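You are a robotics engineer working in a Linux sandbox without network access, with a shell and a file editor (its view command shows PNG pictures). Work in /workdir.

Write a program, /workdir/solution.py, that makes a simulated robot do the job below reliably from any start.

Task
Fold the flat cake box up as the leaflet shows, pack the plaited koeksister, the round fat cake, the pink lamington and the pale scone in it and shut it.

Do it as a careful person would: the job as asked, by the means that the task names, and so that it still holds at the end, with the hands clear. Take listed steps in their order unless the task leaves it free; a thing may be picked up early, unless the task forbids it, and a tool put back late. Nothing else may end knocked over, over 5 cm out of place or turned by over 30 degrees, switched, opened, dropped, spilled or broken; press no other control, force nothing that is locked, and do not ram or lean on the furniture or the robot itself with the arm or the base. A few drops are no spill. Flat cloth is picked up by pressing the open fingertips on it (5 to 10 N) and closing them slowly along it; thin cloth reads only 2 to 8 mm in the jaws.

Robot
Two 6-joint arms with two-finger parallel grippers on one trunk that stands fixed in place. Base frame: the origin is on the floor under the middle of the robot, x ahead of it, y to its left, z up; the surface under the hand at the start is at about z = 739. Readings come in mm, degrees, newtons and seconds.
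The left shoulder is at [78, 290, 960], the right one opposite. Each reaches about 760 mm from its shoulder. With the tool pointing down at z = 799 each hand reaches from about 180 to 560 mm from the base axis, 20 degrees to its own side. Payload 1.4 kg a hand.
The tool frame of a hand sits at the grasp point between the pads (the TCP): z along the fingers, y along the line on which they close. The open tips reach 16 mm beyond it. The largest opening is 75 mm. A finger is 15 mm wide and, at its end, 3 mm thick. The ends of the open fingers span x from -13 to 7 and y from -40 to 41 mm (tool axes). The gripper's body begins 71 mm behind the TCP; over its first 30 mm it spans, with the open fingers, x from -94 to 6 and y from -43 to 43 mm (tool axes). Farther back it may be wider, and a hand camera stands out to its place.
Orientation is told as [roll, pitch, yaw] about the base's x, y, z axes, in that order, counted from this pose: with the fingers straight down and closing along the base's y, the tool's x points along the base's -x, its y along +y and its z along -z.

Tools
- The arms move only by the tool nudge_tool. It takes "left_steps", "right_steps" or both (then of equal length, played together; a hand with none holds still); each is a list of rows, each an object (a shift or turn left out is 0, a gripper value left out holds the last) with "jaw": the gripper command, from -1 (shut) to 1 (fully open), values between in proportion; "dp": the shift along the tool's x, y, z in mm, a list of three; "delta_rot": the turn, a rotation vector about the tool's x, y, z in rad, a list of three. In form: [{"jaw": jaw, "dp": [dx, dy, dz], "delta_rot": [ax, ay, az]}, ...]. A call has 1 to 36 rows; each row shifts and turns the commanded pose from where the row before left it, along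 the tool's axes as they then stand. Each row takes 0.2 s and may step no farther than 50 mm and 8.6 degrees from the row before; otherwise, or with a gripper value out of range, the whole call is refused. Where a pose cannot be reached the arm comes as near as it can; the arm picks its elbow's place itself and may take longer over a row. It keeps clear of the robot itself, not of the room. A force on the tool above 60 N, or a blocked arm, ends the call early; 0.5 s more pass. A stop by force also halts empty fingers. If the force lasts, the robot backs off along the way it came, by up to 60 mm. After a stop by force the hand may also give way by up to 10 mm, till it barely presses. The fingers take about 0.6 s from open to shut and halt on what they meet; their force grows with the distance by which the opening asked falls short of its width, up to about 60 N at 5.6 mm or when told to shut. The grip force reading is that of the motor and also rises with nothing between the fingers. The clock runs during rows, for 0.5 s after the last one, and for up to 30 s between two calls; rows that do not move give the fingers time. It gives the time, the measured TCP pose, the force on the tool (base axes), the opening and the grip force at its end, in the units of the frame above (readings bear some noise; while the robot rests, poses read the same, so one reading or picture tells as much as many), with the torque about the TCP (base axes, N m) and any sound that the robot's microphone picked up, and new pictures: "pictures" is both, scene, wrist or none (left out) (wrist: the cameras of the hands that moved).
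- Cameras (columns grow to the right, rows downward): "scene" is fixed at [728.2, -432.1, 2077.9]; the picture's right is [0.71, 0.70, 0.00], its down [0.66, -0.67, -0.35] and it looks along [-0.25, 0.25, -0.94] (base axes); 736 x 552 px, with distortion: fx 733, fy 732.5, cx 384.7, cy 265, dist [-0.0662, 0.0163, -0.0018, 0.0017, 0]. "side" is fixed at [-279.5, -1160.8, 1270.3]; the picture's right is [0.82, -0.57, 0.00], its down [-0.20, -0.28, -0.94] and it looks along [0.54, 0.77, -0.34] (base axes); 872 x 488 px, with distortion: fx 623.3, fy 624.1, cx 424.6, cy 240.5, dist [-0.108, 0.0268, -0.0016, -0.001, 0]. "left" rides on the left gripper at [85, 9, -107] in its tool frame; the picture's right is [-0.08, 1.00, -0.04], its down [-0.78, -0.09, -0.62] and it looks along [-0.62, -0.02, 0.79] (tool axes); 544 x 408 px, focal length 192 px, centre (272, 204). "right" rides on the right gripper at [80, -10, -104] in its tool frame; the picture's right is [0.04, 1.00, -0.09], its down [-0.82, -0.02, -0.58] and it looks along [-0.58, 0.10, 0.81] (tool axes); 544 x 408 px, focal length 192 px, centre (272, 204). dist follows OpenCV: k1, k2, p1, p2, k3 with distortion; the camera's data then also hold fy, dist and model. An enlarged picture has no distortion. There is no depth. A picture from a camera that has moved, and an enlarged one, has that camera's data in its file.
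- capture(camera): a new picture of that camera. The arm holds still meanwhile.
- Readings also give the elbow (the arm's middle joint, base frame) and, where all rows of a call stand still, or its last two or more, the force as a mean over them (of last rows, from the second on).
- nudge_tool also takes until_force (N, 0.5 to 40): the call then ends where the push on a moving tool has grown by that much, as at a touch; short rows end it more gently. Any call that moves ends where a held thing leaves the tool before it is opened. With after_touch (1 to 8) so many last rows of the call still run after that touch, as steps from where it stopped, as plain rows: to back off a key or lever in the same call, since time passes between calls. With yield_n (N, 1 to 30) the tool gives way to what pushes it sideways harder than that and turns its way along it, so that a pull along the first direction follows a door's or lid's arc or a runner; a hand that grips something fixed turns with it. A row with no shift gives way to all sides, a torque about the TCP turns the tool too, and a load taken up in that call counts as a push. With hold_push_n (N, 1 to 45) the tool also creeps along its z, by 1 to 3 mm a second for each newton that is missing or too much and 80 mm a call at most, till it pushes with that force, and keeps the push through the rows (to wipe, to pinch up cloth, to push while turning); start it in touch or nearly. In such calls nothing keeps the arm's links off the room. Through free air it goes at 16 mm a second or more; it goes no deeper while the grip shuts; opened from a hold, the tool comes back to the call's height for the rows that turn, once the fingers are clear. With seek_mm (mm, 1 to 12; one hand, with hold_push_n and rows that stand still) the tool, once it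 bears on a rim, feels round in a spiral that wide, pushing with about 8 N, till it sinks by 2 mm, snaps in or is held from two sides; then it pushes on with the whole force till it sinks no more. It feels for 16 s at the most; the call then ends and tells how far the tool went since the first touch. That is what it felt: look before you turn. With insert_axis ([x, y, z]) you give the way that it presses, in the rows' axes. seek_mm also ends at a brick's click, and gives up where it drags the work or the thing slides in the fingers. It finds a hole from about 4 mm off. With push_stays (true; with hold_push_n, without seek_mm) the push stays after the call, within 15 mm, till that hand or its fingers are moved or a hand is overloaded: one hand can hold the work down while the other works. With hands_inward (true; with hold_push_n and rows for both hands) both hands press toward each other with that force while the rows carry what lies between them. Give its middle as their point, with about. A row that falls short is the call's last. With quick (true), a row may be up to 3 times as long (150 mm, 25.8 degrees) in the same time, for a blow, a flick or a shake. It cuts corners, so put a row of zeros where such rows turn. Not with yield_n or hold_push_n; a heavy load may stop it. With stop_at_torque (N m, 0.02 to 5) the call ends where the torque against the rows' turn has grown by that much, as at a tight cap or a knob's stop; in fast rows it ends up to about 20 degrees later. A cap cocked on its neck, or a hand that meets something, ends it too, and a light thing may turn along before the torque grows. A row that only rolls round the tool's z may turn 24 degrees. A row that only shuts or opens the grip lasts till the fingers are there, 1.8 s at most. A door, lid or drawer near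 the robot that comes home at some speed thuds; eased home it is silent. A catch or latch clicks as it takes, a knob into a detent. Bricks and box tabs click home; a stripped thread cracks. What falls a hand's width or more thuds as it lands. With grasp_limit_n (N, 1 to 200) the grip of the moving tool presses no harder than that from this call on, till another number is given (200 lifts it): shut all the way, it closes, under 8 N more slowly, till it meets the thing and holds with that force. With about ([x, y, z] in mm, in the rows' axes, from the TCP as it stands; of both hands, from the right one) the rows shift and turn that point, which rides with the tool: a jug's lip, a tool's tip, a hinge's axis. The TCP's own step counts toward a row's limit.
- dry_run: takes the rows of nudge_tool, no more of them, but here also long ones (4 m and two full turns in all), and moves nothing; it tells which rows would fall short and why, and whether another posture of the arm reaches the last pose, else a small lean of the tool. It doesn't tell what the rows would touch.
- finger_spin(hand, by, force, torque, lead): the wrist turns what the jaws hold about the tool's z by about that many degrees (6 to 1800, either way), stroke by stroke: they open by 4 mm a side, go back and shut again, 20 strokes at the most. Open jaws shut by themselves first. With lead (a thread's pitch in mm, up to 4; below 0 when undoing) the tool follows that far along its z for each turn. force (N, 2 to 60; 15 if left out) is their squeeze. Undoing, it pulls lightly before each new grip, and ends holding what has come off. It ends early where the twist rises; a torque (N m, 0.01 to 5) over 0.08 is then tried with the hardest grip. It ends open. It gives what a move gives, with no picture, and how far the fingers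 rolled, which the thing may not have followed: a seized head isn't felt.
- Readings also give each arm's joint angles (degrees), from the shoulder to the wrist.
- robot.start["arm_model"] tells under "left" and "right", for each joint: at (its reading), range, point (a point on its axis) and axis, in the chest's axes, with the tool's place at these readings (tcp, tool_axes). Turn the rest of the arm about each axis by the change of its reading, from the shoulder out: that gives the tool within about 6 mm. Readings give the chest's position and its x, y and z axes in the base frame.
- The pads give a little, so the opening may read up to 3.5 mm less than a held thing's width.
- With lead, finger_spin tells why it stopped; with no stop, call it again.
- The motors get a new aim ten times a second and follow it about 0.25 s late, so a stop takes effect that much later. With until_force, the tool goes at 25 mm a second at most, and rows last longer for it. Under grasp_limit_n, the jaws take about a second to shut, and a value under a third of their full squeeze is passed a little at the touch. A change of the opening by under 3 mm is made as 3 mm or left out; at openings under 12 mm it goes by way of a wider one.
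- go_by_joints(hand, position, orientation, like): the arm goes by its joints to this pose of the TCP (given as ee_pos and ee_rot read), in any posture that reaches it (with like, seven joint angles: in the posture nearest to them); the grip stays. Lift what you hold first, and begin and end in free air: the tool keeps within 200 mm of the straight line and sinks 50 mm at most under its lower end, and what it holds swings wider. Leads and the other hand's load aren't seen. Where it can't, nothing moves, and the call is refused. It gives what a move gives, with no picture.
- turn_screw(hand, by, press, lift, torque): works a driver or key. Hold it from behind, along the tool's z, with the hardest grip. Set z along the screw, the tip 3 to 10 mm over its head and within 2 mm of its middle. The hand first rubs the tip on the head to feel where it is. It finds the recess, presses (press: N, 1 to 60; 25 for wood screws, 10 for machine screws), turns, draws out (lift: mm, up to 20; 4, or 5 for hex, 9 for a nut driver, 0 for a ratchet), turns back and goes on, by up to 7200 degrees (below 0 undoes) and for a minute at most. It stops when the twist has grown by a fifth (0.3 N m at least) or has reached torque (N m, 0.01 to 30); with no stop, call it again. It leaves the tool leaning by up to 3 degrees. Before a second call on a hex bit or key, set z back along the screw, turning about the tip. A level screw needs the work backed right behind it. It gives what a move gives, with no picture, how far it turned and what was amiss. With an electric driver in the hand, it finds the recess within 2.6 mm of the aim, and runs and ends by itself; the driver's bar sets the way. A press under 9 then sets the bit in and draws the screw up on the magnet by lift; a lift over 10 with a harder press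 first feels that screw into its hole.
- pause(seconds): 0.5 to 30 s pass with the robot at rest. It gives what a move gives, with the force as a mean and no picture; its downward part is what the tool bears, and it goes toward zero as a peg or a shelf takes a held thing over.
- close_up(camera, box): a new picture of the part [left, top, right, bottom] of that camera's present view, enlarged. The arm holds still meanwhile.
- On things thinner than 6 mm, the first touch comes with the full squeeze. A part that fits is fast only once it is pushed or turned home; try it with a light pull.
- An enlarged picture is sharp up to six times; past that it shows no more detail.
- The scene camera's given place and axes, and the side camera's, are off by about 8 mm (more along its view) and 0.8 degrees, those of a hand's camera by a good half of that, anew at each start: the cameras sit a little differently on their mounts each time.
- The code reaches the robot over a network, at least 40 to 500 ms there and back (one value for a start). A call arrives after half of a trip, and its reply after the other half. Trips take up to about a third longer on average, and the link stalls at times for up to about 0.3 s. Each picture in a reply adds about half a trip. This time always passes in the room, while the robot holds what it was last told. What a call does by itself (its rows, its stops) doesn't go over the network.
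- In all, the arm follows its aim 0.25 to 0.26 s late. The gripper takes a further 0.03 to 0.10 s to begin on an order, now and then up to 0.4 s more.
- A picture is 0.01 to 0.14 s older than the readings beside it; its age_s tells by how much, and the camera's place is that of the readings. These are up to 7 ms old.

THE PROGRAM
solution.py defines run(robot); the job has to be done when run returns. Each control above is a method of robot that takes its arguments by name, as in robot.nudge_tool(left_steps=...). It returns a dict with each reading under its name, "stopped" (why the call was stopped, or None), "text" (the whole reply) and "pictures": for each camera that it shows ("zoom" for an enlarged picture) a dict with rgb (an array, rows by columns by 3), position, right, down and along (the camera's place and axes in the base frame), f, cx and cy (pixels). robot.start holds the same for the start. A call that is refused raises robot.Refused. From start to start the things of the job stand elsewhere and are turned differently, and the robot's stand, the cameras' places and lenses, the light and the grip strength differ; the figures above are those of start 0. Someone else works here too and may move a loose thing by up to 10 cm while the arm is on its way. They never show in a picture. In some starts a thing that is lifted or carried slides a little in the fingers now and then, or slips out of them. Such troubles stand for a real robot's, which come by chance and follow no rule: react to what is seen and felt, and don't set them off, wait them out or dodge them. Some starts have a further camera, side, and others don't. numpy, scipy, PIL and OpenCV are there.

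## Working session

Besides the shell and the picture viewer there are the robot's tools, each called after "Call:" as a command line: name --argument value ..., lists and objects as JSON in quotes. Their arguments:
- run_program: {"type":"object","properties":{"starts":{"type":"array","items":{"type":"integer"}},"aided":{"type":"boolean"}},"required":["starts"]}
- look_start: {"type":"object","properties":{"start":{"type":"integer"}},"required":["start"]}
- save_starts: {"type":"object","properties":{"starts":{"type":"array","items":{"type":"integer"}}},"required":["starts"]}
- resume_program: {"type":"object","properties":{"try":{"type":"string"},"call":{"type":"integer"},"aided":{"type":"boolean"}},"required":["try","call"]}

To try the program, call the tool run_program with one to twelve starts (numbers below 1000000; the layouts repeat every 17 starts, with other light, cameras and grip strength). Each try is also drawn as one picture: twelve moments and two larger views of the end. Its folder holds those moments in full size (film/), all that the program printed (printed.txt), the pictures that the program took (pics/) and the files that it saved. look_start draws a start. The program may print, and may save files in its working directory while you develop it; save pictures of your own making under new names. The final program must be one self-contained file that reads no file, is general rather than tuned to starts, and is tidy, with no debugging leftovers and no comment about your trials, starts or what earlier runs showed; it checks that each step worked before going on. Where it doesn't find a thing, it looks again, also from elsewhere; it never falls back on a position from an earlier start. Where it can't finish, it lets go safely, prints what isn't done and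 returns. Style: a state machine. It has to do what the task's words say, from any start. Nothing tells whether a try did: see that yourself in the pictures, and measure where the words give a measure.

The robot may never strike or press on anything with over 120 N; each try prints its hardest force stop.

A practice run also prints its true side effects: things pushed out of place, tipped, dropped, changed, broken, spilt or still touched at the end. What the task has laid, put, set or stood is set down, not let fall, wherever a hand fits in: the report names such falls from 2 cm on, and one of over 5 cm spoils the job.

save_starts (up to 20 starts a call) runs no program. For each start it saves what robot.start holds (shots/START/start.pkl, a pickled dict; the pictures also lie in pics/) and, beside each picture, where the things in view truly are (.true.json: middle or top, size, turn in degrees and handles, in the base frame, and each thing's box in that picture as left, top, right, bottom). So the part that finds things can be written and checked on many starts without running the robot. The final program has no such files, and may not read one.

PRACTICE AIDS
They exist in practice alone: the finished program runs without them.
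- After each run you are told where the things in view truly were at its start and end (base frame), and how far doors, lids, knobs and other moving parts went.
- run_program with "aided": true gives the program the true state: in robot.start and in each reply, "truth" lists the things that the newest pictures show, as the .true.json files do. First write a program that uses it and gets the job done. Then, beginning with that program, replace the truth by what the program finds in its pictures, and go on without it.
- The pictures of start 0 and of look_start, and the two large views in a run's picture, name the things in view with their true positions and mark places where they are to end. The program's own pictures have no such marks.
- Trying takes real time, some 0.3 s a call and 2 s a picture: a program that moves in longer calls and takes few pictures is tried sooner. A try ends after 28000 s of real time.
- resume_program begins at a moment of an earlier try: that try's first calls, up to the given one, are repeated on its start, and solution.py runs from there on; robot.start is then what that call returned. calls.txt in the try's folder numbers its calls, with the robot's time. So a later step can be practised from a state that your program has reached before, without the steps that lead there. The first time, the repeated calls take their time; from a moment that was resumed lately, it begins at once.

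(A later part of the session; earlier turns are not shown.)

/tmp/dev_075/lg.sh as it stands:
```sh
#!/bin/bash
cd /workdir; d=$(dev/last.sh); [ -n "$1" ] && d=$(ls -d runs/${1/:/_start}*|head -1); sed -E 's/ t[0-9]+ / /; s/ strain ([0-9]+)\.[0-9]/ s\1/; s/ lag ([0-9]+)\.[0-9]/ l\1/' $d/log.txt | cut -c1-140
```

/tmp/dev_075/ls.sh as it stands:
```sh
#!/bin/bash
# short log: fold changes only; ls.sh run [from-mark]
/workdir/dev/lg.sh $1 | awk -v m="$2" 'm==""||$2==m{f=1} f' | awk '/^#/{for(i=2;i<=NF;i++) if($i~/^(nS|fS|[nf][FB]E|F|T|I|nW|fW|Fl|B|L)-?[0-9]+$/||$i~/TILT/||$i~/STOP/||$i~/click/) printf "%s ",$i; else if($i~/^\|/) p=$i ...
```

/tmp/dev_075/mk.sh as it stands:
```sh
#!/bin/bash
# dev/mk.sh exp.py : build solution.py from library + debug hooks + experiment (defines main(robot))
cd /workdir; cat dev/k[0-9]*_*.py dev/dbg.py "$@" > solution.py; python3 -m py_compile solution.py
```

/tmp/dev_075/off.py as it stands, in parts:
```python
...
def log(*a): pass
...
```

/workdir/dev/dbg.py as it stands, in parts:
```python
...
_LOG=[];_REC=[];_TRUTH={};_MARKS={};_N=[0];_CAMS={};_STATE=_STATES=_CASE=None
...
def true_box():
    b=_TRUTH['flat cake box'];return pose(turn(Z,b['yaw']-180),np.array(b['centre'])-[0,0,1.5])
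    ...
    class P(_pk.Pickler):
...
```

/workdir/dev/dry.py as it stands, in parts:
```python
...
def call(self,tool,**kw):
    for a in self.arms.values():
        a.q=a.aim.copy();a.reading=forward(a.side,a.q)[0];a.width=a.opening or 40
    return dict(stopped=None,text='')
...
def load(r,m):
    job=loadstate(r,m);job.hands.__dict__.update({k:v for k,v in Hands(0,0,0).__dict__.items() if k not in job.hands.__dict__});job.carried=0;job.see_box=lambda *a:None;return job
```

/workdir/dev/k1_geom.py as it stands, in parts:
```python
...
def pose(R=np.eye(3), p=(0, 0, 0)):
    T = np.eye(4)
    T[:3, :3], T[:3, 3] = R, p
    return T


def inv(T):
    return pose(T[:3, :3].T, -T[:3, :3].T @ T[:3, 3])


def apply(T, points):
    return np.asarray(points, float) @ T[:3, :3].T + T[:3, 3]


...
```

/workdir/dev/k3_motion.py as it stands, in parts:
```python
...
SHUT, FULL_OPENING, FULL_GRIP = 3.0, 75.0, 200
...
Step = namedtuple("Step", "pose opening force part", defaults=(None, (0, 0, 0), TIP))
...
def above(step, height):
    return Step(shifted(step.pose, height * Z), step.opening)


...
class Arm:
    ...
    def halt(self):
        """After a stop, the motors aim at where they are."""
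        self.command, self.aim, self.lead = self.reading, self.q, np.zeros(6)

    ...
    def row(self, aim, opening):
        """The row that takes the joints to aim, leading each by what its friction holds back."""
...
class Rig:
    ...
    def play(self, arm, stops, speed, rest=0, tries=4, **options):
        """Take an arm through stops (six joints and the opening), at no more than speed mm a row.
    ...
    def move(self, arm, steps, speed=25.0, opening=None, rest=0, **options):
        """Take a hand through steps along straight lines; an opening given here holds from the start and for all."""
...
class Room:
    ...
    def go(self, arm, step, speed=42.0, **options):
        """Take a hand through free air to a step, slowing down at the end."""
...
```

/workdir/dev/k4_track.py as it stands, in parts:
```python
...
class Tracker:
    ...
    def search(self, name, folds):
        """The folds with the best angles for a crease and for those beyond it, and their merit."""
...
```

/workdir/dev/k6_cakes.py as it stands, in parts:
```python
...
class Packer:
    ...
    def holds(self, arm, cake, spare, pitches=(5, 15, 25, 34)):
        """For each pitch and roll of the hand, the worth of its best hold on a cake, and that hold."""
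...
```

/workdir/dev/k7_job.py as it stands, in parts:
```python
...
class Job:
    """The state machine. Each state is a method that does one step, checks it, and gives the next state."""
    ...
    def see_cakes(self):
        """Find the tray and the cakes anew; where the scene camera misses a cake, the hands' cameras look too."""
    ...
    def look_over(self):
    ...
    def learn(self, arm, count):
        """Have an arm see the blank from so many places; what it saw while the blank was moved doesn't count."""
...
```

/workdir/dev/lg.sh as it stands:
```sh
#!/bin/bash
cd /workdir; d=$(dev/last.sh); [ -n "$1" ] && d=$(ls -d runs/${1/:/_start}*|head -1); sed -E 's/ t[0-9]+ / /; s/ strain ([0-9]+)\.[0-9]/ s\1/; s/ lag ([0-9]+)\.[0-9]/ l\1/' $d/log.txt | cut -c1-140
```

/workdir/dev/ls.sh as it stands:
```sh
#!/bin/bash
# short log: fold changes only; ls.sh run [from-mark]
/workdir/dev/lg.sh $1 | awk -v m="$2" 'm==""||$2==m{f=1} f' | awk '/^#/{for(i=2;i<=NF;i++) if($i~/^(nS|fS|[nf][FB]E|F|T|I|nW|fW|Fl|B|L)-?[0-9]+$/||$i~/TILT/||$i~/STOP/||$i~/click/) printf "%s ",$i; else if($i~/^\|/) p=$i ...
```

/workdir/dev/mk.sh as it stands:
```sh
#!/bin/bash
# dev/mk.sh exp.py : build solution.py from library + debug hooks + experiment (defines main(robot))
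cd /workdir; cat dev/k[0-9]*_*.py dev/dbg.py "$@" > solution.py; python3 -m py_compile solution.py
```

```bash
cd /workdir; cat dev/k5_fold.py
```

```text
# ---------------------------------------------------------------- folding card

INNER, MIDDLE, OUTER = -1, 0, 1
PITCHES = (0, 10, -10, 20, 30)
# For each crease: the places along it, and the pitches of the hand, from which to choose.
STANCES = {"near side": ((0, 25, -25), PITCHES), "far side": ((0, 25, -25), PITCHES), "flap": ((0, 25, -25), PITCHES),
           "near wing": ((-15, -30, 0), PITCHES), "far wing": ((15, 30, 0), PITCHES), "top": ((0,), (23,)),
           "inner": ((0, 25, -25), (20, 10, 30)), "front": ((0,), (23, 12, 0))}


class Stance:
    """How a hand stands at a crease. The frame has x along the crease, y toward the panel's edge, z up from the table."""

    def __init__(self, frame, back, pitch):
        self.frame, self.axes = frame, attitude(back, pitch)
        self.tip = TIP + 5.5 * np.clip(pitch / 5, -1, 1) * X

    def step(self, y, z, roll, width=0.0, finger=MIDDLE, inward=0.0, down=0.0):
        """One fingertip at (y, z), the hand leaning inward by roll, and pushing inward and down with so many newtons."""
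        part = self.tip + finger * width / 2 * self.axes[1]
        return Step(self.frame @ placed(turn(X, roll) @ self.axes, (0, y, z), part), width,
                    self.frame[:3, :3] @ (0, -inward, -down), part)

    def place(self, arm, finger):
        """Where one of the arm's fingertips is now, as (y, z)."""
        return apply(inv(self.frame) @ arm.pose, self.tip + finger * arm.width / 2 * self.axes[1])[1:]


def touch_down(hand):
    """The steps that bring a fingertip gently down on the card and press on it; hand(force) gives each."""
    return [above(hand(0), 5), *map(hand, (0, 0.1, 3, 20))]


class Hands:
    """The moves that fold card."""

    def __init__(self, rig, room, box):
        self.rig, self.room, self.box = rig, room, box
        self.slick, self.push, self.restraint = False, 7.0, Counter()

    def crease_frame(self, name, along=0.0):
        _, point, axis, outline = PANELS[name]
        middle = point + axis * (along + axis[:2] @ ((outline.min(0) + outline.max(0)) / 2 - point[:2]))
        return self.box.pose @ pose(np.array([axis, cross(Z, axis), Z]).T, middle * (1, 1, 0))

    def edge(self, name):
        """How far out from its crease, and how high above it, a panel's free edge is."""
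        last = {"top": "inner", "front": "top"}.get(name, name)
        _, point, axis, outline = PANELS[last]
        corner = outline[np.argmax(outline @ cross(Z, axis)[:2])]
        return apply(inv(self.crease_frame(name)) @ self.box.frames()[last], (*corner, CARD / 2))[1:] - (0, CARD / 2)

    def slope(self, name):
        return bearing(self.edge(name))

    def expect(self, name, angle):
        self.box.folds.update({"top": 0.35 * angle, "inner": 0.65 * angle} if name == "top" else {name: angle})

    def stance(self, arm, name, steps, choices=None, moving=None):
        """The easiest way for the arm to stand at a crease and take steps(stance)."""
        (places, pitches, backs), best = (*(choices or STANCES[name]), (180, 0))[:3], (-np.inf, None)
        for (k, along), (m, pitch), back in itertools.product(enumerate(places), enumerate(pitches), backs):
            if best[0] < 14 - 1.5 * (k + m):
                stance = Stance(self.crease_frame(name, along), back, pitch)
                ease = self.room.ease(arm, steps(stance), moving or [n for n in PANELS if name in lineage(n)])
                best = max(best, (min(ease, 14) - 1.5 * (k + m) - 100 * (ease < 0), stance), key=lambda pair: pair[0])
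        if best[0] < -50:
            raise OutOfReach("the %s hand can't get at the %s" % (arm.side, name))
        self.box.touched.append(name)
        log('stance',name,best[0],apply(inv(self.box.pose),best[1].frame[:3,3]),best[1].axes[:,0]*10)
        return best[1]

    def note_slide(self, arm, stance, name, inside):
        """Gives how far inside a crease the standing fingertip has got; where the box slid along, the arm holds back more next time."""
        now = -stance.place(arm, INNER)[0]
        self.restraint[name] = np.clip(self.restraint[name] + (now - inside - 12) / 10, 0, 7)
        log('  slid',now-inside)
        return now

    def pry(self, arm, name, most=None):
        """Stand one fingertip on the card behind a crease, pinch the panel's edge with the other, and lever it up, if
        need be to a given angle at most. An edge that has slipped is taken with the fingertip's whole width, and by turns
        pinched harder, or, as slick pads need it, pinched less and pushed by the arm for as long as the box stays put."""
        reach, height = self.edge(name)
        slipped = self.box.touched.count(name) if height < 6 else 0
        self.slick |= slipped > 1
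        squeeze, push = (22, 3) if slipped % 2 else (11, self.push) if self.slick else (16 if height < 6 else 12, 3)
        top = 27.0 if slipped and name == "top" else 38.0
        inside = np.clip(67 - reach, 11, 16 if height < 6 else 45)
        wide = min(FULL_OPENING, inside + reach + 8)
        lean = -np.degrees(1.5 * CARD / (wide - 8))

        def hand(stance, width, roll, down=0.0, inward=0.0):
            return stance.step(-inside, 0 if down else CARD, roll, width, INNER, inward, down)

        def inward(roll):
            return (np.interp(roll, (22, 34), (push, 3))
                    - np.interp(roll, (12, 38), (0, self.restraint[name] + 2 * name.startswith("near"))))

        stance = self.stance(arm, name, lambda s: [above(hand(s, wide, lean), height + 22), hand(s, wide, lean, 24),
                                                   hand(s, reach, top - 6, 22)], slipped and (STANCES[name][0], (0,)))
        top = min(top, top + arm.joints(hand(stance, reach, top, 22))[1] / 1.5)
        press = max([24] + [down for down in (28, 33) if height < 14 and self.room.ease(arm, [hand(stance, wide, lean, down)], PANELS) > 0])
        shut = inside * cosd(top) + np.hypot(reach, height) * cosd(most - top) if most else 0
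        way = [(15, 70), (13, 40), (1, 20)] if name == "front" else [(0, height + 25)]
        way = [stance.step(out - inside, z, lean, wide, INNER) for out, z in way]
        self.room.go(arm, way[0], grasp_limit_n=FULL_GRIP)
        self.rig.move(arm, way[1:] + touch_down(lambda down: hand(stance, wide, lean, down)), 20, rest=1)
        for _ in range(6):
            width = arm.width
            self.rig.move(arm, [hand(stance, width - 8, lean, *((press, push) if push > 3 else (21,)))], 20, shut, 3, grasp_limit_n=squeeze)
            if width - arm.width < 0.5 or arm.grip > 0.6 * squeeze:
                break
        slow = np.r_[np.arange(lean, 4, 0.5 if height < 6 else 2), np.arange(4, 20, 1.2)] if height < 14 else [4]
        rolls, width = np.r_[slow, np.arange(top, slow[-1], -3.5)[::-1]], arm.width
        for part in np.split(rolls, np.searchsorted(rolls, (0, 6) if push > 3 else ())):
            self.rig.move(arm, [hand(stance, width - inside * roll / 55, roll, np.interp(roll, (14, 38), (press, 22)), inward(roll))
                                for roll in part], 30, shut)
            if push > 3 and -stance.place(arm, INNER)[0] > inside + 16:
                push, self.push = 3, (push + 3) / 2
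                log('  push',self.push)
        self.rig.wait(3)
        inside = self.note_slide(arm, stance, name, inside)
        top += min(0, arm.joints(hand(stance, arm.width, top))[1])
        self.rig.move(arm, [hand(stance, arm.width + more, top - 1, 16 - more / 2) for more in (4, 8, 13)]
                      + [hand(stance, width, roll, 8) for width, roll in np.linspace((arm.width + 13, top), (FULL_OPENING, 20), 6)[1:]]
                      + [hand(stance, FULL_OPENING, 15), above(hand(stance, FULL_OPENING, 5), height + 32)], 20)
        self.expect(name, 24 + 0.85 * np.degrees(np.arctan2(height, reach)))

    def take(self, arm, name, later):
        """Take a raised panel by its faces, in a stance that allows the later steps; gives that and the panel's angle."""
        reach, height = self.edge(name)
        now, length = np.degrees(np.arctan2(height, reach)), np.hypot(reach, height)
        first = min(max(now - 90, -22), now - 56)
        spread = length * sind(90 + first - now)

        def astride(stance):
            return [stance.step(reach + 11, height + 16, first / 3, reach + 18, OUTER),
                    stance.step(reach + 10, height - 6, first * 0.7, (reach + spread) / 2 + 18, OUTER),
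                    stance.step(reach + 8 + (height - 4) * sind(first), max(4, 14 + spread * sind(first)), first, spread + 17, OUTER)]

        stance = self.stance(arm, name, lambda s: astride(s) + later(s))
        self.room.go(arm, astride(stance)[0], grasp_limit_n=FULL_GRIP)
        self.rig.move(arm, astride(stance)[1:], 15)
        self.rig.move(arm, [stance.step(-16 * sind(first), CARD / 2 + 16 * cosd(first), first)], 6, 0, 4, grasp_limit_n=40)
        return stance, first + 90

    def crease_inner(self, arm, angle=128.0):
        """Take the raised inner wall by its faces, and fold it over while its crease is pressed on the table."""
        def hand(stance, fold, down=0.0):
            return stance.step(16 * cosd(fold), CARD / 2 + 16 * sind(fold), fold - 90, down=down)

        stance, now = self.take(arm, "inner", lambda s: [hand(s, 68, 16), hand(s, angle - 4, 16)])
        self.rig.move(arm, [hand(stance, fold, 16) for fold in np.linspace(now, angle, 12)], 20, rest=1)
        self.rig.wait(4)
        self.rig.move(arm, [hand(stance, fold, 16) for fold in np.linspace(angle, 80, 6)] + [hand(stance, 80)], 20)
        self.rig.move(arm, [hand(stance, 80)] * 3 + [withdrawn(hand(stance, 80), 55)], opening=40)
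        self.box.folds.update(top=8.0, inner=0.57 * angle)

    def flatten(self, arm, name, angle, hold=0):
        """Stand one fingertip on the card, and push a standing panel over toward it with the other."""
        reach, height = self.edge(name)
        inside, top = min(67 - reach, 1.12 * np.hypot(reach, height)), 35.0
        first = np.clip(np.degrees(np.arctan2(height, reach)) - 65, -2, 15)

        def hand(stance, width, roll, down=0.0, inward=0.0):
            return stance.step(-inside, 0 if down else CARD, roll, width, INNER, inward, down)

        def pushed(stance, fold):
            roll = np.clip(fold - 72, first, top)
            slant = 90 + roll - fold
            touch = np.hypot(reach, height) * sind(slant) if slant > 0 else inside * sind(roll) * np.tan(np.radians(slant))
            return hand(stance, min(FULL_OPENING, inside * cosd(roll) + touch + 1.5), roll, 24, roll / 9 - self.restraint[name])

        stance = self.stance(arm, name, lambda s: [above(hand(s, FULL_OPENING, first), 62), hand(s, 20, top - 7, 24)])
        top = min(top, top + arm.joints(pushed(stance, angle))[1] / 1.5)
        self.room.go(arm, above(hand(stance, FULL_OPENING, first), height + 14), grasp_limit_n=FULL_GRIP)
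        self.rig.move(arm, touch_down(lambda down: hand(stance, FULL_OPENING, first, down)), 20)
        folds = np.arange(angle, np.degrees(np.arctan2(height, reach)) - 10, -7)[::-1]
        for part in np.array_split(folds, 3):
            self.rig.move(arm, [pushed(stance, fold) for fold in part], 30, grasp_limit_n=15)
        if hold:
            self.rig.wait(hold)
        inside = self.note_slide(arm, stance, name, inside)
        self.rig.move(arm, [hand(stance, width, top - 3, 12) for width in np.linspace(arm.width, FULL_OPENING, 4)[1:]]
                      + [hand(stance, FULL_OPENING, 18, 4), hand(stance, FULL_OPENING, 12), above(hand(stance, FULL_OPENING, 8), 62)], 20)
        self.expect(name, 0.57 * angle)

    def swing_ear(self, arm, name, angle, hold=0):
        """Take a standing ear by its faces and turn it in, while the other hand keeps the box from turning along."""
        side, _, _, outline = PANELS[name]
        corner = np.sign(outline[0])
        sense, now = corner[0] * corner[1], self.box.folds[name]
        hinge = self.box.pose @ pose(turn(PANELS[side][2], min(self.box.folds[side] - 90, -1)), np.r_[corner * (SIDE_X, EAR_Y), 0])

        def hand(fold, yaw=None):
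            axes = attitude(180 + sense * ((fold if yaw is None else yaw) - 90))
            return Step(hinge @ placed(axes, 39 * heading(90 * corner[1] + sense * fold) + 34 * Z), 50)

        last = 0.59 * angle
        first = next((fold for fold in np.arange(max(now, -15), 90, 5) if arm.joints(hand(fold))[1] > 4), now)
        unpin = self.pin(self.rig.other(arm), (52, 174), [(188, 0, 50)], 2 * SHUT)
        self.room.go(arm, above(hand(now, yaw=first), 34), grasp_limit_n=FULL_GRIP)
        self.rig.move(arm, [hand(now, yaw=first), hand(first)])
        self.rig.move(arm, [], opening=0, rest=4, grasp_limit_n=45)
        for part in np.array_split(np.linspace(first, angle, 21), 3):
            self.rig.move(arm, [above(hand(fold), -3) for fold in part], opening=0)
        self.rig.wait(hold)
        self.rig.move(arm, [above(hand(fold), -3) for fold in np.linspace(angle, last, 9)[1:]], opening=0)
        self.rig.move(arm, [hand(last)] * 3 + [above(hand(last), 34)], opening=36)
        self.expect(name, 0.58 * angle)
        self.rig.move(self.rig.other(arm), unpin, 15)

    def tuck(self, arm):
        """Push the front wall upright with one fingertip and the inner wall down with the other, and shut the jaws on the
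        doubled wall; gives the steps that hold it upright, let it go and leave it."""
        def scoop(stance, front, off=2.5, back=0.0):
            y, z = turn(Z, front)[:2, :2] @ (38, -off) + back * heading(32)[:2]
            return stance.step(y, z, np.interp(front, (50, 90), (-58, -50)), FULL_OPENING, OUTER)

        now = self.box.folds["front"]
        stance = self.stance(arm, "front", lambda s: [scoop(s, now, 10, 32), scoop(s, 90), s.step(-3.4, 22, 0, 9), s.step(8, 80, -20, 50)],
                             ((-50, -40), (37, 30, 22)))
        self.room.go(arm, scoop(stance, now, 10, 32), grasp_limit_n=FULL_GRIP)
        self.rig.guide(arm, [scoop(stance, now, 10, 16), scoop(stance, now, 9)]
                       + [scoop(stance, front) for front in (*np.linspace(now, 94, 5)[1:], 94)]
                       + [stance.step(*row, OUTER) for row in ((-1, 40, -50, 52), (0, 34, -44, 46), (1, 27, -35, 42),
                                                               (1.5, 21, -24, 37), (1.5, 18, -16, 29))], 44)
        self.rig.move(arm, [stance.step(-7, 18, -9, down=6)], 4, rest=3, grasp_limit_n=12)
        z = stance.place(arm, MIDDLE)[1]
        if arm.width > 35 or z > 38:
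            raise Trouble("the inner wall doesn't go down")
        return [stance.step(-3.4, z, 0), stance.step(-3.4, z, 0, 50), stance.step(8, 80, -20, 50)]

    def press_ridge(self, arm, look):
        """Press on the doubled wall's ridge till both tabs click into their slots. The other hand holds the wall by turns
        loosely, which lets the top crease give, and snugly, which keeps the tabs over the slots."""
        def steps(angles, x):
            tip = TIP + SHUT / 2 * np.sign(angles[2]) * Y
            step = Step(self.box.pose @ placed(attitude(*angles), (x, WALL_Y - 3.5, HEIGHT + 1), tip), SHUT)
            return [above(step, height) for height in (30, 16, 9, 4, 0)] + [step._replace(force=-down * Z) for down in (10, 18, 24, 29)]

        def hold(opening, rest=4):
            self.rig.move(holder, [], opening=opening, rest=rest)

        def press():
            self.rig.guide(arm, way[2:5])
            with contextlib.suppress(GaveWay):
                for step in way[5:]:
                    self.rig.move(arm, [step], 10, rest=3)
                    if self.rig.clicks >= clicks + 2 or apply(inv(self.box.pose) @ arm.pose, TIP)[2] < HEIGHT - 10:
                        break
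                hold(loose, 10)
            self.rig.move(arm, [Step(arm.pose), way[1]], 15, SHUT)

        holder, clicks = self.rig.other(arm), self.rig.clicks
        loose, thickness = min(holder.width + 8, 17.5), min(holder.width, 9.2)
        hold(loose)
        self.rig.move(holder, [], rest=2, grasp_limit_n=FULL_GRIP)
        look()
        attitudes = (-120, 12, -15), (-130, 16, -28), (-140, 16, -34), (110, -12, 0), (125, -12, 0)
        way = max(itertools.starmap(steps, itertools.product(attitudes, (45, 62))),
                  key=lambda way: min(10, self.room.ease(arm, way[::4], PANELS)))
        log('ridge',self.room.ease(arm, way[::4], PANELS),apply(inv(self.box.pose)@way[4].pose,TIP),way[0].pose[:3,0]*10)
        self.room.go(arm, way[0], grasp_limit_n=FULL_GRIP)
        self.rig.move(arm, way[1:2], 10)
        for opening in (loose, *(thickness + more for more in (0.4, -0.4, 1.0, 0))):
            hold(opening)
            press()
            if self.rig.clicks >= clicks + 2:
                break
        self.rig.move(arm, way[:1])
        return self.rig.clicks > clicks

    def pin(self, arm, point, attitudes, opening=FULL_OPENING):
        """Hold the box on the table by pressing the fingertips on flat card; gives the steps that let it go again."""
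        def steps(angles):
            step = Step(self.box.pose @ placed(attitude(*angles), (*point, CARD), TIP + 5.5 * X), opening, -14 * Z)
            return [withdrawn(above(step, 8), 72), above(step, 8), above(step, -1), step]

        way = max(map(steps, attitudes), key=lambda way: self.room.ease(arm, way))
        log('pin',self.room.ease(arm, way))
        self.room.go(arm, way[0], grasp_limit_n=FULL_GRIP)
        self.rig.move(arm, way[1:], 15)
        return way[2::-1]

    def roll_in(self, tucker, presser, look):
        """Roll the inner wall over the ears and lock it; look() sees where that has shifted the box to."""
        unpin = self.pin(presser, (30, -36), itertools.product((-90,), (28, 22, 32)), 40)
        upright, loose, away = self.tuck(tucker)
        self.rig.move(presser, unpin, 15)
        self.rig.move(tucker, [upright], 6, rest=2, grasp_limit_n=30)
        self.rig.guide(tucker, [upright] * 2)
        self.box.folds.update(front=90.0, top=55.0, inner=120.0)
        locked = self.press_ridge(presser, look)
        self.box.folds.update(zip(("front", "top", "inner"), (90.0, 86.0, 94.0) if locked else (52.0, 33.0, 87.0)))
        self.rig.move(tucker, [loose] * 3 + [away])

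    def on_lid(self, crease, panel, along, off, **folds):
        """The place (y, z) by a crease of a point that is so far along a panel of the lid, and off its outer face."""
        frame = inv(self.crease_frame(crease)) @ self.box.pose @ panel_poses({**self.box.folds, **folds})[panel]
        return apply(frame, (0, PANELS[panel][1][1] - along, -off))[1:]

    def raise_lid(self, arm, crease=112.0, angle=78.0):
        """Take the raised flap by its faces, crease it, and swing the lid and the back wall up by it."""
        def hand(stance, swing, flap, down=0.0):
            return stance.step(*self.on_lid("flap", "flap", 16, -CARD / 2, back=swing, flap=flap), swing + flap - 90, down=down)

        stance, now = self.take(arm, "flap", lambda s: [hand(s, 0, crease), hand(s, angle, 52)])
        self.rig.move(arm, [hand(stance, 0, flap, 4) for flap in np.linspace(now, crease, 6)], 20, rest=1)
        self.rig.wait(4)
        self.rig.move(arm, [hand(stance, 0, flap) for flap in np.linspace(crease, 66, 5)], 20)
        for part in np.array_split(np.linspace(0, angle, 12), 3):
            self.rig.move(arm, [hand(stance, swing, max(52, 64 - swing)) for swing in part])
        self.rig.wait(4)
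        last = 0.52 * angle
        self.rig.move(arm, [hand(stance, swing, 56) for swing in np.linspace(angle, last, 6)])
        self.rig.move(arm, [hand(stance, last, 62)] * 3 + [withdrawn(hand(stance, last, 62), 50)], opening=50)
        self.box.folds.update(back=28.0, flap=57.0)

    def pin_front(self, arm):
        """Hold the box on the table, clear of the flap's way: one fingertip finds the doubled wall's face, the other presses
        on its ridge. Gives the steps that let it go again."""
        def hand(stance, y, z, down=0.0):
            return stance.step(y, HEIGHT + z, -68, 18, INNER, down=down)

        way = (25, 16), (4, 10), (-7, 10), (-7, CARD), (-7, CARD, 8)
        stance = self.stance(arm, "front", lambda s: [hand(s, *place) for place in way], ((0,), (20, 10, 30)))
        self.room.go(arm, hand(stance, *way[0]), grasp_limit_n=FULL_GRIP)
        self.rig.guide(arm, [hand(stance, *place) for place in way[1:3]])
        self.rig.move(arm, [hand(stance, *place) for place in way[3:]], 10)
        if stance.place(arm, INNER)[1] < HEIGHT - 7:
            raise Trouble("the fingertip isn't on the front wall")
        return [hand(stance, *place) for place in ((-7, CARD), (-2, 10), (40, 15))]

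    def lid_fork(self, stance, lid, along=68, back=90, off=0.0):
        """The step with one fingertip behind the back wall and the other on the lid."""
        low = self.on_lid("back", "back", 34.5, -CARD / 2, back=back)
        y, z = self.on_lid("back", "lid", along, 0, back=back, lid=lid) - low
        return stance.step(low[0] + off, low[1], -min(76, bearing((-y, z))), FULL_OPENING, OUTER)

    def lower_lid(self, arm, angle=68.0):
        """Push the lid up with one fingertip and the back wall upright with the other, and only then roll the lid down."""
        def push(stance, back, lid, along, width=SHUT, off=0.0):
            back, lid = np.maximum(now, (back, lid))
            return stance.step(*self.on_lid("back", "lid", along, off, back=back, lid=lid), -66, width, INNER)

        def steps(stance):
            if now[1] < 25:
                way = [withdrawn(push(stance, 0, 0, 105, off=22), 45), push(stance, 0, 0, 105, off=22)] + [push(stance, *row) for row in (
                    (0, 0, 100), (50, 3, 95), (60, 15, 88, 40), (65, 30, 78, 75), (72, 40, 68, 75), (82, 36, 62, 75))]
            else:
                way = ([fork(stance, first, back=58, off=off) for off in (55, 35, 22, 10)]
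                       + [fork(stance, first, back=back) for back in (58, 66, 74, 82)])
            return way + [fork(stance, lid) for lid in (*np.linspace(first, angle, 6), angle)]

        fork = functools.partial(self.lid_fork, along=62)
        now = self.box.folds["back"], self.box.folds["lid"]
        first = np.clip(now[1] - 4, 32, 48)
        stance = self.stance(arm, "back", lambda s: steps(s)[1::2], ((0,), (30, 20, 40)))
        way = steps(stance)
        self.room.go(arm, way[0], grasp_limit_n=FULL_GRIP)
        self.rig.move(arm, way[1:2], 20)
        self.rig.guide(arm, way[2:], 45)
        self.box.folds.update(back=89.0, lid=angle - 3)
        return stance

    def roll_lid(self, arm, stance, lids):
        self.rig.guide(arm, [self.lid_fork(stance, lid) for lid in lids], 45)
        self.box.folds.update(back=89.0, lid=lids[-1], flap=180.0 - lids[-1])

    def press_home(self, arm, stance, now):
        """Roll the lid right down, hold it there for the creases to set, and leave it."""
        self.roll_lid(arm, stance, np.arange(93, now, -2.8)[::-1])
        self.rig.wait(4)
        self.rig.move(arm, [Step(shifted(arm.pose, up * (Z - 0.4 * self.box.pose[:3, 1]))) for up in (0, 5, 15, 40)], 12)

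    def press_again(self, arm):
        """Press down a lid whose flap is in."""
        now = min(88, self.box.folds["back"] + self.box.folds["lid"] - 92)
        stance = self.stance(arm, "back", lambda s: [withdrawn(self.lid_fork(s, now), 50), self.lid_fork(s, 93)], ((0,), (30, 20, 40)))
        self.room.go(arm, withdrawn(self.lid_fork(stance, now), 50), grasp_limit_n=FULL_GRIP)
        self.rig.guide(arm, [withdrawn(self.lid_fork(stance, now), distance) for distance in (15, 5, 0)])
        self.press_home(arm, stance, now)

    def tuck_flap(self, arm, slack):
        """Push the flap in with one fingertip and the lid down with the other, till the flap is behind the front wall; where it
        lands on that wall, push it in deeper. The lid can give way backward by slack. Gives the steps that leave it."""
        def fork(stance, y, z):
            return stance.step(y, z, -40, 32, OUTER)

        start = self.on_lid("front", "flap", 27, 0)
        stance = self.stance(arm, "front", lambda s: [fork(s, *start + (20, 24)), fork(s, -20, 58)], ((0,), (20, 30, 40)), PANELS)
        self.room.go(arm, fork(stance, *start + (20, 24)), grasp_limit_n=FULL_GRIP)
        way = [start + (5, 6), *np.linspace(start, (-18 - slack, 87), 5)[1:-1]]
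        with contextlib.suppress(Trouble):
            for y in np.array([-18, -24, -30]) - slack:
                self.rig.guide(arm, [fork(stance, *place) for place in (*way, (y, 87), (y, 81), (y + 0.5, 73), (y + 2, 65), (y + 4, 58))], 45)
                if stance.place(arm, OUTER)[1] < 64.5:
                    return [fork(stance, *place) for place in ((y + 9, 58), (-3, 58), (5, 60), (35, 75))]
                way = [(y + 2, 75), (y, 87)]
        self.rig.move(arm, [fork(stance, *place) for place in (stance.place(arm, OUTER) + (5, 12), start + (5, 6), start + (35, 35))], 10)
        raise Trouble("the flap doesn't go in")

    def drag(self, arm, to):
        """Press the fingertips on the bottom of a box with no standing wall, and draw it toward a pose."""
        by = (to - self.box.pose)[:3, 3]
        by *= min(1, 90 / np.linalg.norm(by))
        touch = self.pin(arm, (np.clip(by[0] - 25, -25, 50), 0), itertools.product((180, 210, 150), (30, 20, 40)))[0]
        self.rig.move(arm, [Step(shifted(touch.pose, by), force=5 * unit(by) - 14 * Z)], 8, rest=2)
        self.rig.move(arm, [Step(arm.pose), above(Step(arm.pose), 50)], 15)
        self.box.pose = shifted(self.box.pose, 0.7 * by)

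    def slide(self, arm, name, to):
        """Take a standing wall by its faces and slide the box to a pose."""
        angle = self.box.folds[name]
        held = np.clip(angle, 85, 90)

        def steps(stance):
            hold, carried = (stance.step(-3.4 if name == "front" else 36 * cosd(fold), 38 * sind(angle), held - 90, 44)
                             for fold in (angle, held))
            way = [Step(blend(self.box.pose, to, s) @ inv(self.box.pose) @ carried.pose, 44) for s in (0.33, 0.67, 1)]
            return [above(hold, 45), hold, *way, above(way[-1], 45)]

        way = steps(self.stance(arm, name, steps, ((0, -30, 30), (20, 10, 30, 0, -10))))
        self.room.go(arm, way[0], grasp_limit_n=FULL_GRIP)
        self.rig.move(arm, way[1:2], 15)
        self.rig.move(arm, [], opening=0, rest=4, grasp_limit_n=14 if name == "front" else 40)
        self.rig.move(arm, way[2:-1], 12, 0, rest=2)
        self.rig.move(arm, way[-2:-1] * 3 + way[-1:], opening=44)
        self.box.pose = to
```

```bash
cd /workdir; dev/ls.sh 082:210 fold_front | cut -c1-260 | grep -v '^plan' | head -24; cat > /tmp/w.py <<'E'
exec(open('/workdir/dev/off.py').read())
S={'right lid wing':'nW','left lid wing':'fW','right side':'nS','left side':'fS','right back ear':'nBE','left back ear':'fBE'}
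for run in sys.argv[1:]:
  for d in sorted(glob.glob(f'/workdir/runs/{run}_start*')):
    if not os.path.exists(d+'/rec.pkl'): continue
    M=pickle.load(open(d+'/marks.pkl','rb'))
    if 'put_tray_back' not in M: continue
    R=pickle.load(open(d+'/rec.pkl','rb'));n=M['put_tray_back'][0]
    r=[x for x in R if x['n']==n+8][0]
    L=[l for l in open(d+'/log.txt')];i=[k for k,l in enumerate(L) if l.startswith('== put_tray_back ')][0]
    j=[k for k,l in enumerate(L) if k>i and (l.startswith('see') or l.startswith('TROUBLE'))][0]
    st=[float(m[1]) for l in L[i:j] for m in [re.search(r'strain (\S+)',l)] if m]
    print(d[14:],*[f"{v}{r['truth']['flat cake box '+k]['now']:.0f}" for k,v in S.items()],'strain',[round(s) for s in st[-7:]],L[j][:7].strip(),sum(k.startswith('shut') for k in M))
E
python3 /tmp/w.py 070 074 075 076 082
```

```text
 == fold_front 396
[14.0] fW37 fW41 fW19 |397,-141 y-5 == fold_wings1 407
place [ 403.3 -136.5  741.3] -4.0
[14.0] |412,-140 y-4 == fold_wings2 416
[14.0] fW74 fW63 fW37 |402,-138 y-5 == fold_wings3 426
place [ 403.3 -136.5  741.3] -4.0
[14.0] |412,-141 y-4 == fold_wings4 435
[14.0] fW40 fW130 fW145 fW82 |412,-141 y-3 == fold_wings5 447
[14.0] fW103 fW135 fW166 fW98 |413,-141 y-3 == fold_wings6 458
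[10.8] nW51 nW49 nW43 nW19 |416,-140 y-2 == fold_wings7 469
[14.0] nW76 nW58 nW36 |422,-135 y2 == fold_wings8 479
[14.0] nW129 nW154 nW86 |421,-136 y2 == fold_wings9 489
 == fold_wings 489
[12.5] Fl47 Fl49 Fl42 Fl22 |422,-128 y2 == raise_back1 500
[12.5] Fl100 Fl97 Fl54 |423,-131 y2 == raise_back2 510
[4.4] Fl66 Fl110 Fl65 B14 L10 Fl50 B40 L11 B69 B39 L2 Fl56 B28 L-0 |423,-127 y2 == raise_back3 530
 == raise_back 530
tray 9.2  r [627 121  26] 8.9  k [761 265  21] 8.4  r [696 246  29] 8.6  l [648 193  27] 8.7
STOP:stopped TROUBLE the round cake isn't in the fingers
 == pack1 544
tray 9.2  r [579 135  26] 9.2  k [761 265  21] 8.4  r [696 246  29] 8.6  l [647 192  27] 8.7
TROUBLE the round cake isn't where it was
 == pack2 557
tray 9.2  r [627 124  26] 9.0  k [761 265  21] 8.4  r [696 246  29] 8.6  l [648 193  27] 8.7
070_start1 nW98 fW90 nS91 fS90 nBE92 fBE89 strain [6, 6, 8, 8, 9, 8, 8] see q0. 1
070_start11 nW98 fW100 nS89 fS89 nBE91 fBE89 strain [7, 9, 10, 11, 11, 10, 10] see q0. 1
070_start13 nW90 fW99 nS90 fS90 nBE92 fBE89 strain [6, 8, 9, 10, 10, 10, 10] see q0. 1
070_start2 nW98 fW96 nS90 fS90 nBE91 fBE90 strain [5, 7, 8, 9, 9, 9, 9] see q0. 1
070_start3 nW98 fW99 nS89 fS89 nBE91 fBE88 strain [7, 8, 9, 9, 8, 8, 8] see q0. 1
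070_start4 nW98 fW94 nS89 fS89 nBE92 fBE88 strain [5, 5, 7, 7, 7, 7, 7] see q0. 1
070_start5 nW92 fW91 nS90 fS90 nBE91 fBE90 strain [4, 6, 7, 7, 7, 8, 8] see q0. 1
070_start7 nW100 fW97 nS89 fS89 nBE92 fBE91 strain [7, 7, 8, 8, 8, 8, 8] see q0. 1
070_start8 nW98 fW93 nS90 fS90 nBE91 fBE91 strain [8, 9, 10, 10, 10, 10, 10] see q0. 1
070_start9 nW89 fW100 nS90 fS89 nBE92 fBE88 strain [6, 8, 9, 9, 9, 9, 9] see q0. 1
074_start10 nW98 fW99 nS90 fS90 nBE91 fBE89 strain [] TROUBLE 7
074_start1020 nW98 fW99 nS91 fS91 nBE92 fBE90 strain [8, 9, 11, 10, 11, 10, 10] see q0. 1
074_start14 nW93 fW91 nS90 fS90 nBE91 fBE87 strain [6, 7, 9, 10, 11, 11, 11] see q0. 1
074_start15 nW99 fW92 nS90 fS90 nBE92 fBE88 strain [6, 8, 9, 9, 11, 10, 10] see q0. 1
074_start16 nW92 fW99 nS90 fS90 nBE91 fBE91 strain [6, 8, 9, 11, 12, 11, 11] see q0. 1
074_start3 nW98 fW99 nS90 fS89 nBE91 fBE88 strain [5, 4, 5, 5, 9, 13, 15] see q0. 1
074_start4321 nW88 fW100 nS90 fS89 nBE91 fBE87 strain [8, 10, 11, 9, 10, 13, 15] see q0. 6
074_start6 nW99 fW98 nS90 fS90 nBE90 fBE89 strain [] see q0. 7
074_start7 nW99 fW99 nS89 fS89 nBE92 fBE88 strain [6, 7, 9, 8, 9, 8, 8] see q0. 7
076_start102 nW90 fW98 nS90 fS89 nBE92 fBE92 strain [8, 9, 10, 10, 10, 10, 10] see q0. 1
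076_start104 nW89 fW90 nS91 fS91 nBE92 fBE87 strain [6, 7, 9, 10, 11, 11, 10] see q0. 1
076_start105 nW98 fW98 nS89 fS89 nBE91 fBE88 strain [7, 7, 8, 8, 9, 8, 8] see q0. 1
076_start106 nW98 fW98 nS90 fS91 nBE92 fBE89 strain [9, 10, 10, 10, 10, 11, 11] see q0. 1
076_start108 nW100 fW90 nS89 fS89 nBE91 fBE90 strain [6, 8, 9, 10, 11, 11, 11] see q0. 1
076_start110 nW98 fW99 nS91 fS91 nBE91 fBE90 strain [5, 6, 6, 7, 7, 7, 7] see q0. 1
076_start111 nW98 fW99 nS89 fS89 nBE92 fBE89 strain [7, 8, 9, 10, 10, 10, 10] see q0. 1
076_start112 nW99 fW89 nS90 fS91 nBE91 fBE89 strain [8, 9, 10, 12, 10, 10, 10] see q0. 1
076_start113 nW99 fW100 nS89 fS90 nBE91 fBE90 strain [11, 12, 12, 13, 13, 12, 12] see q0. 1
076_start115 nW90 fW91 nS89 fS90 nBE92 fBE91 strain [6, 8, 9, 10, 11, 11, 11] see q0. 1
082_start205 nW92 fW98 nS90 fS92 nBE92 fBE91 strain [8, 9, 11, 12, 12, 14, 14] see q0. 1
082_start210 nW86 fW98 nS91 fS91 nBE91 fBE89 strain [4, 8, 8, 8, 11, 22, 39] TROUBLE 7
082_start211 nW99 fW99 nS90 fS90 nBE92 fBE92 strain [8, 8, 10, 11, 12, 12, 11] see q0. 1
082_start212 nW91 fW98 nS90 fS90 nBE91 fBE90 strain [8, 10, 11, 12, 14, 15, 15] see q0. 1
082_start213 nW100 fW99 nS90 fS91 nBE92 fBE91 strain [9, 10, 10, 10, 10, 10, 10] see q0. 1
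082_start214 nW98 fW98 nS89 fS90 nBE91 fBE88 strain [8, 9, 10, 10, 10, 10, 11] see q0. 1
082_start215 nW90 fW91 nS90 fS89 nBE91 fBE88 strain [7, 8, 9, 10, 12, 12, 11] see q0. 1
082_start221 nW99 fW100 nS89 fS89 nBE92 fBE92 strain [8, 9, 11, 12, 13, 15, 14] see q0. 1
```

```bash
cd /workdir
cat > dev/b1.py <<'E'
OUT=[]
def trial(arm,cake,take,name):
    rig=job.rig;rnd=np.random.default_rng(1)
    def jaws(ws,**kw):
        t=rig.reply['t'];r=rig.call('nudge_tool',left_steps=[arm.row(arm.aim,w) for w in ws],**kw);_REC.clear();_LOG.clear()
        if r['stopped']: arm.halt();job.right.halt()
        return (ws[-1],arm.width,arm.grip,bool(r['stopped']),r['t']-t)
    w0=cake.width+11
    for n in range(32):
        L=(2,4)[n%2];w=min(75,w0+rnd.uniform(0,3));rig.move(arm,[Step(take.pose)],opening=w,rest=2);seq=[]
        while w>cake.width/2:
            w-=3.2;seq.append(jaws([w]*2,grasp_limit_n=L))
            if arm.grip>1.5: break
        if n==0: w0=arm.width+9
        hold=jaws([0]*5,grasp_limit_n=1.5) if n%4>1 else None
        OUT.append((name,L,seq,hold))
    rig.play(job.right,[np.r_[AIM,75]],20)
def main(robot):
    global job,AIM
    job=Job(robot);job.look_over();job.W=job.box.pose@inv(true_box());job.learn(job.left,8);arm=job.left;rig=job.rig;P=job.packer
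    cakes=job.see_cakes();AIM=job.right.aim
    for k,cake in enumerate(cakes):
        block=job.room.fixtures.pop(k);H=P.holds(arm,cake,20)
        if H:
            take=max(H.values(),key=lambda h:h[0])[1]
            job.room.go(arm,above(take,45),rest=1,grasp_limit_n=FULL_GRIP);rig.move(arm,[above(take,25),take],12)
            t=min((t for n,t in _TRUTH.items() if 'box' not in n and 'tray' not in n and 'centre' in t),key=lambda t:np.linalg.norm(apply(job.W,t['centre'])-take.pose[:3,3]))
            trial(arm,cake,take,(t['name'],t['size']));_pk.dump(OUT,open('grips.pkl','wb'))
            rig.move(arm,[take]*4+[above(take,60)],12,take.opening)
        job.room.fixtures[k]=block
E
dev/mk.sh dev/b1.py
```

```text
(no output)
```

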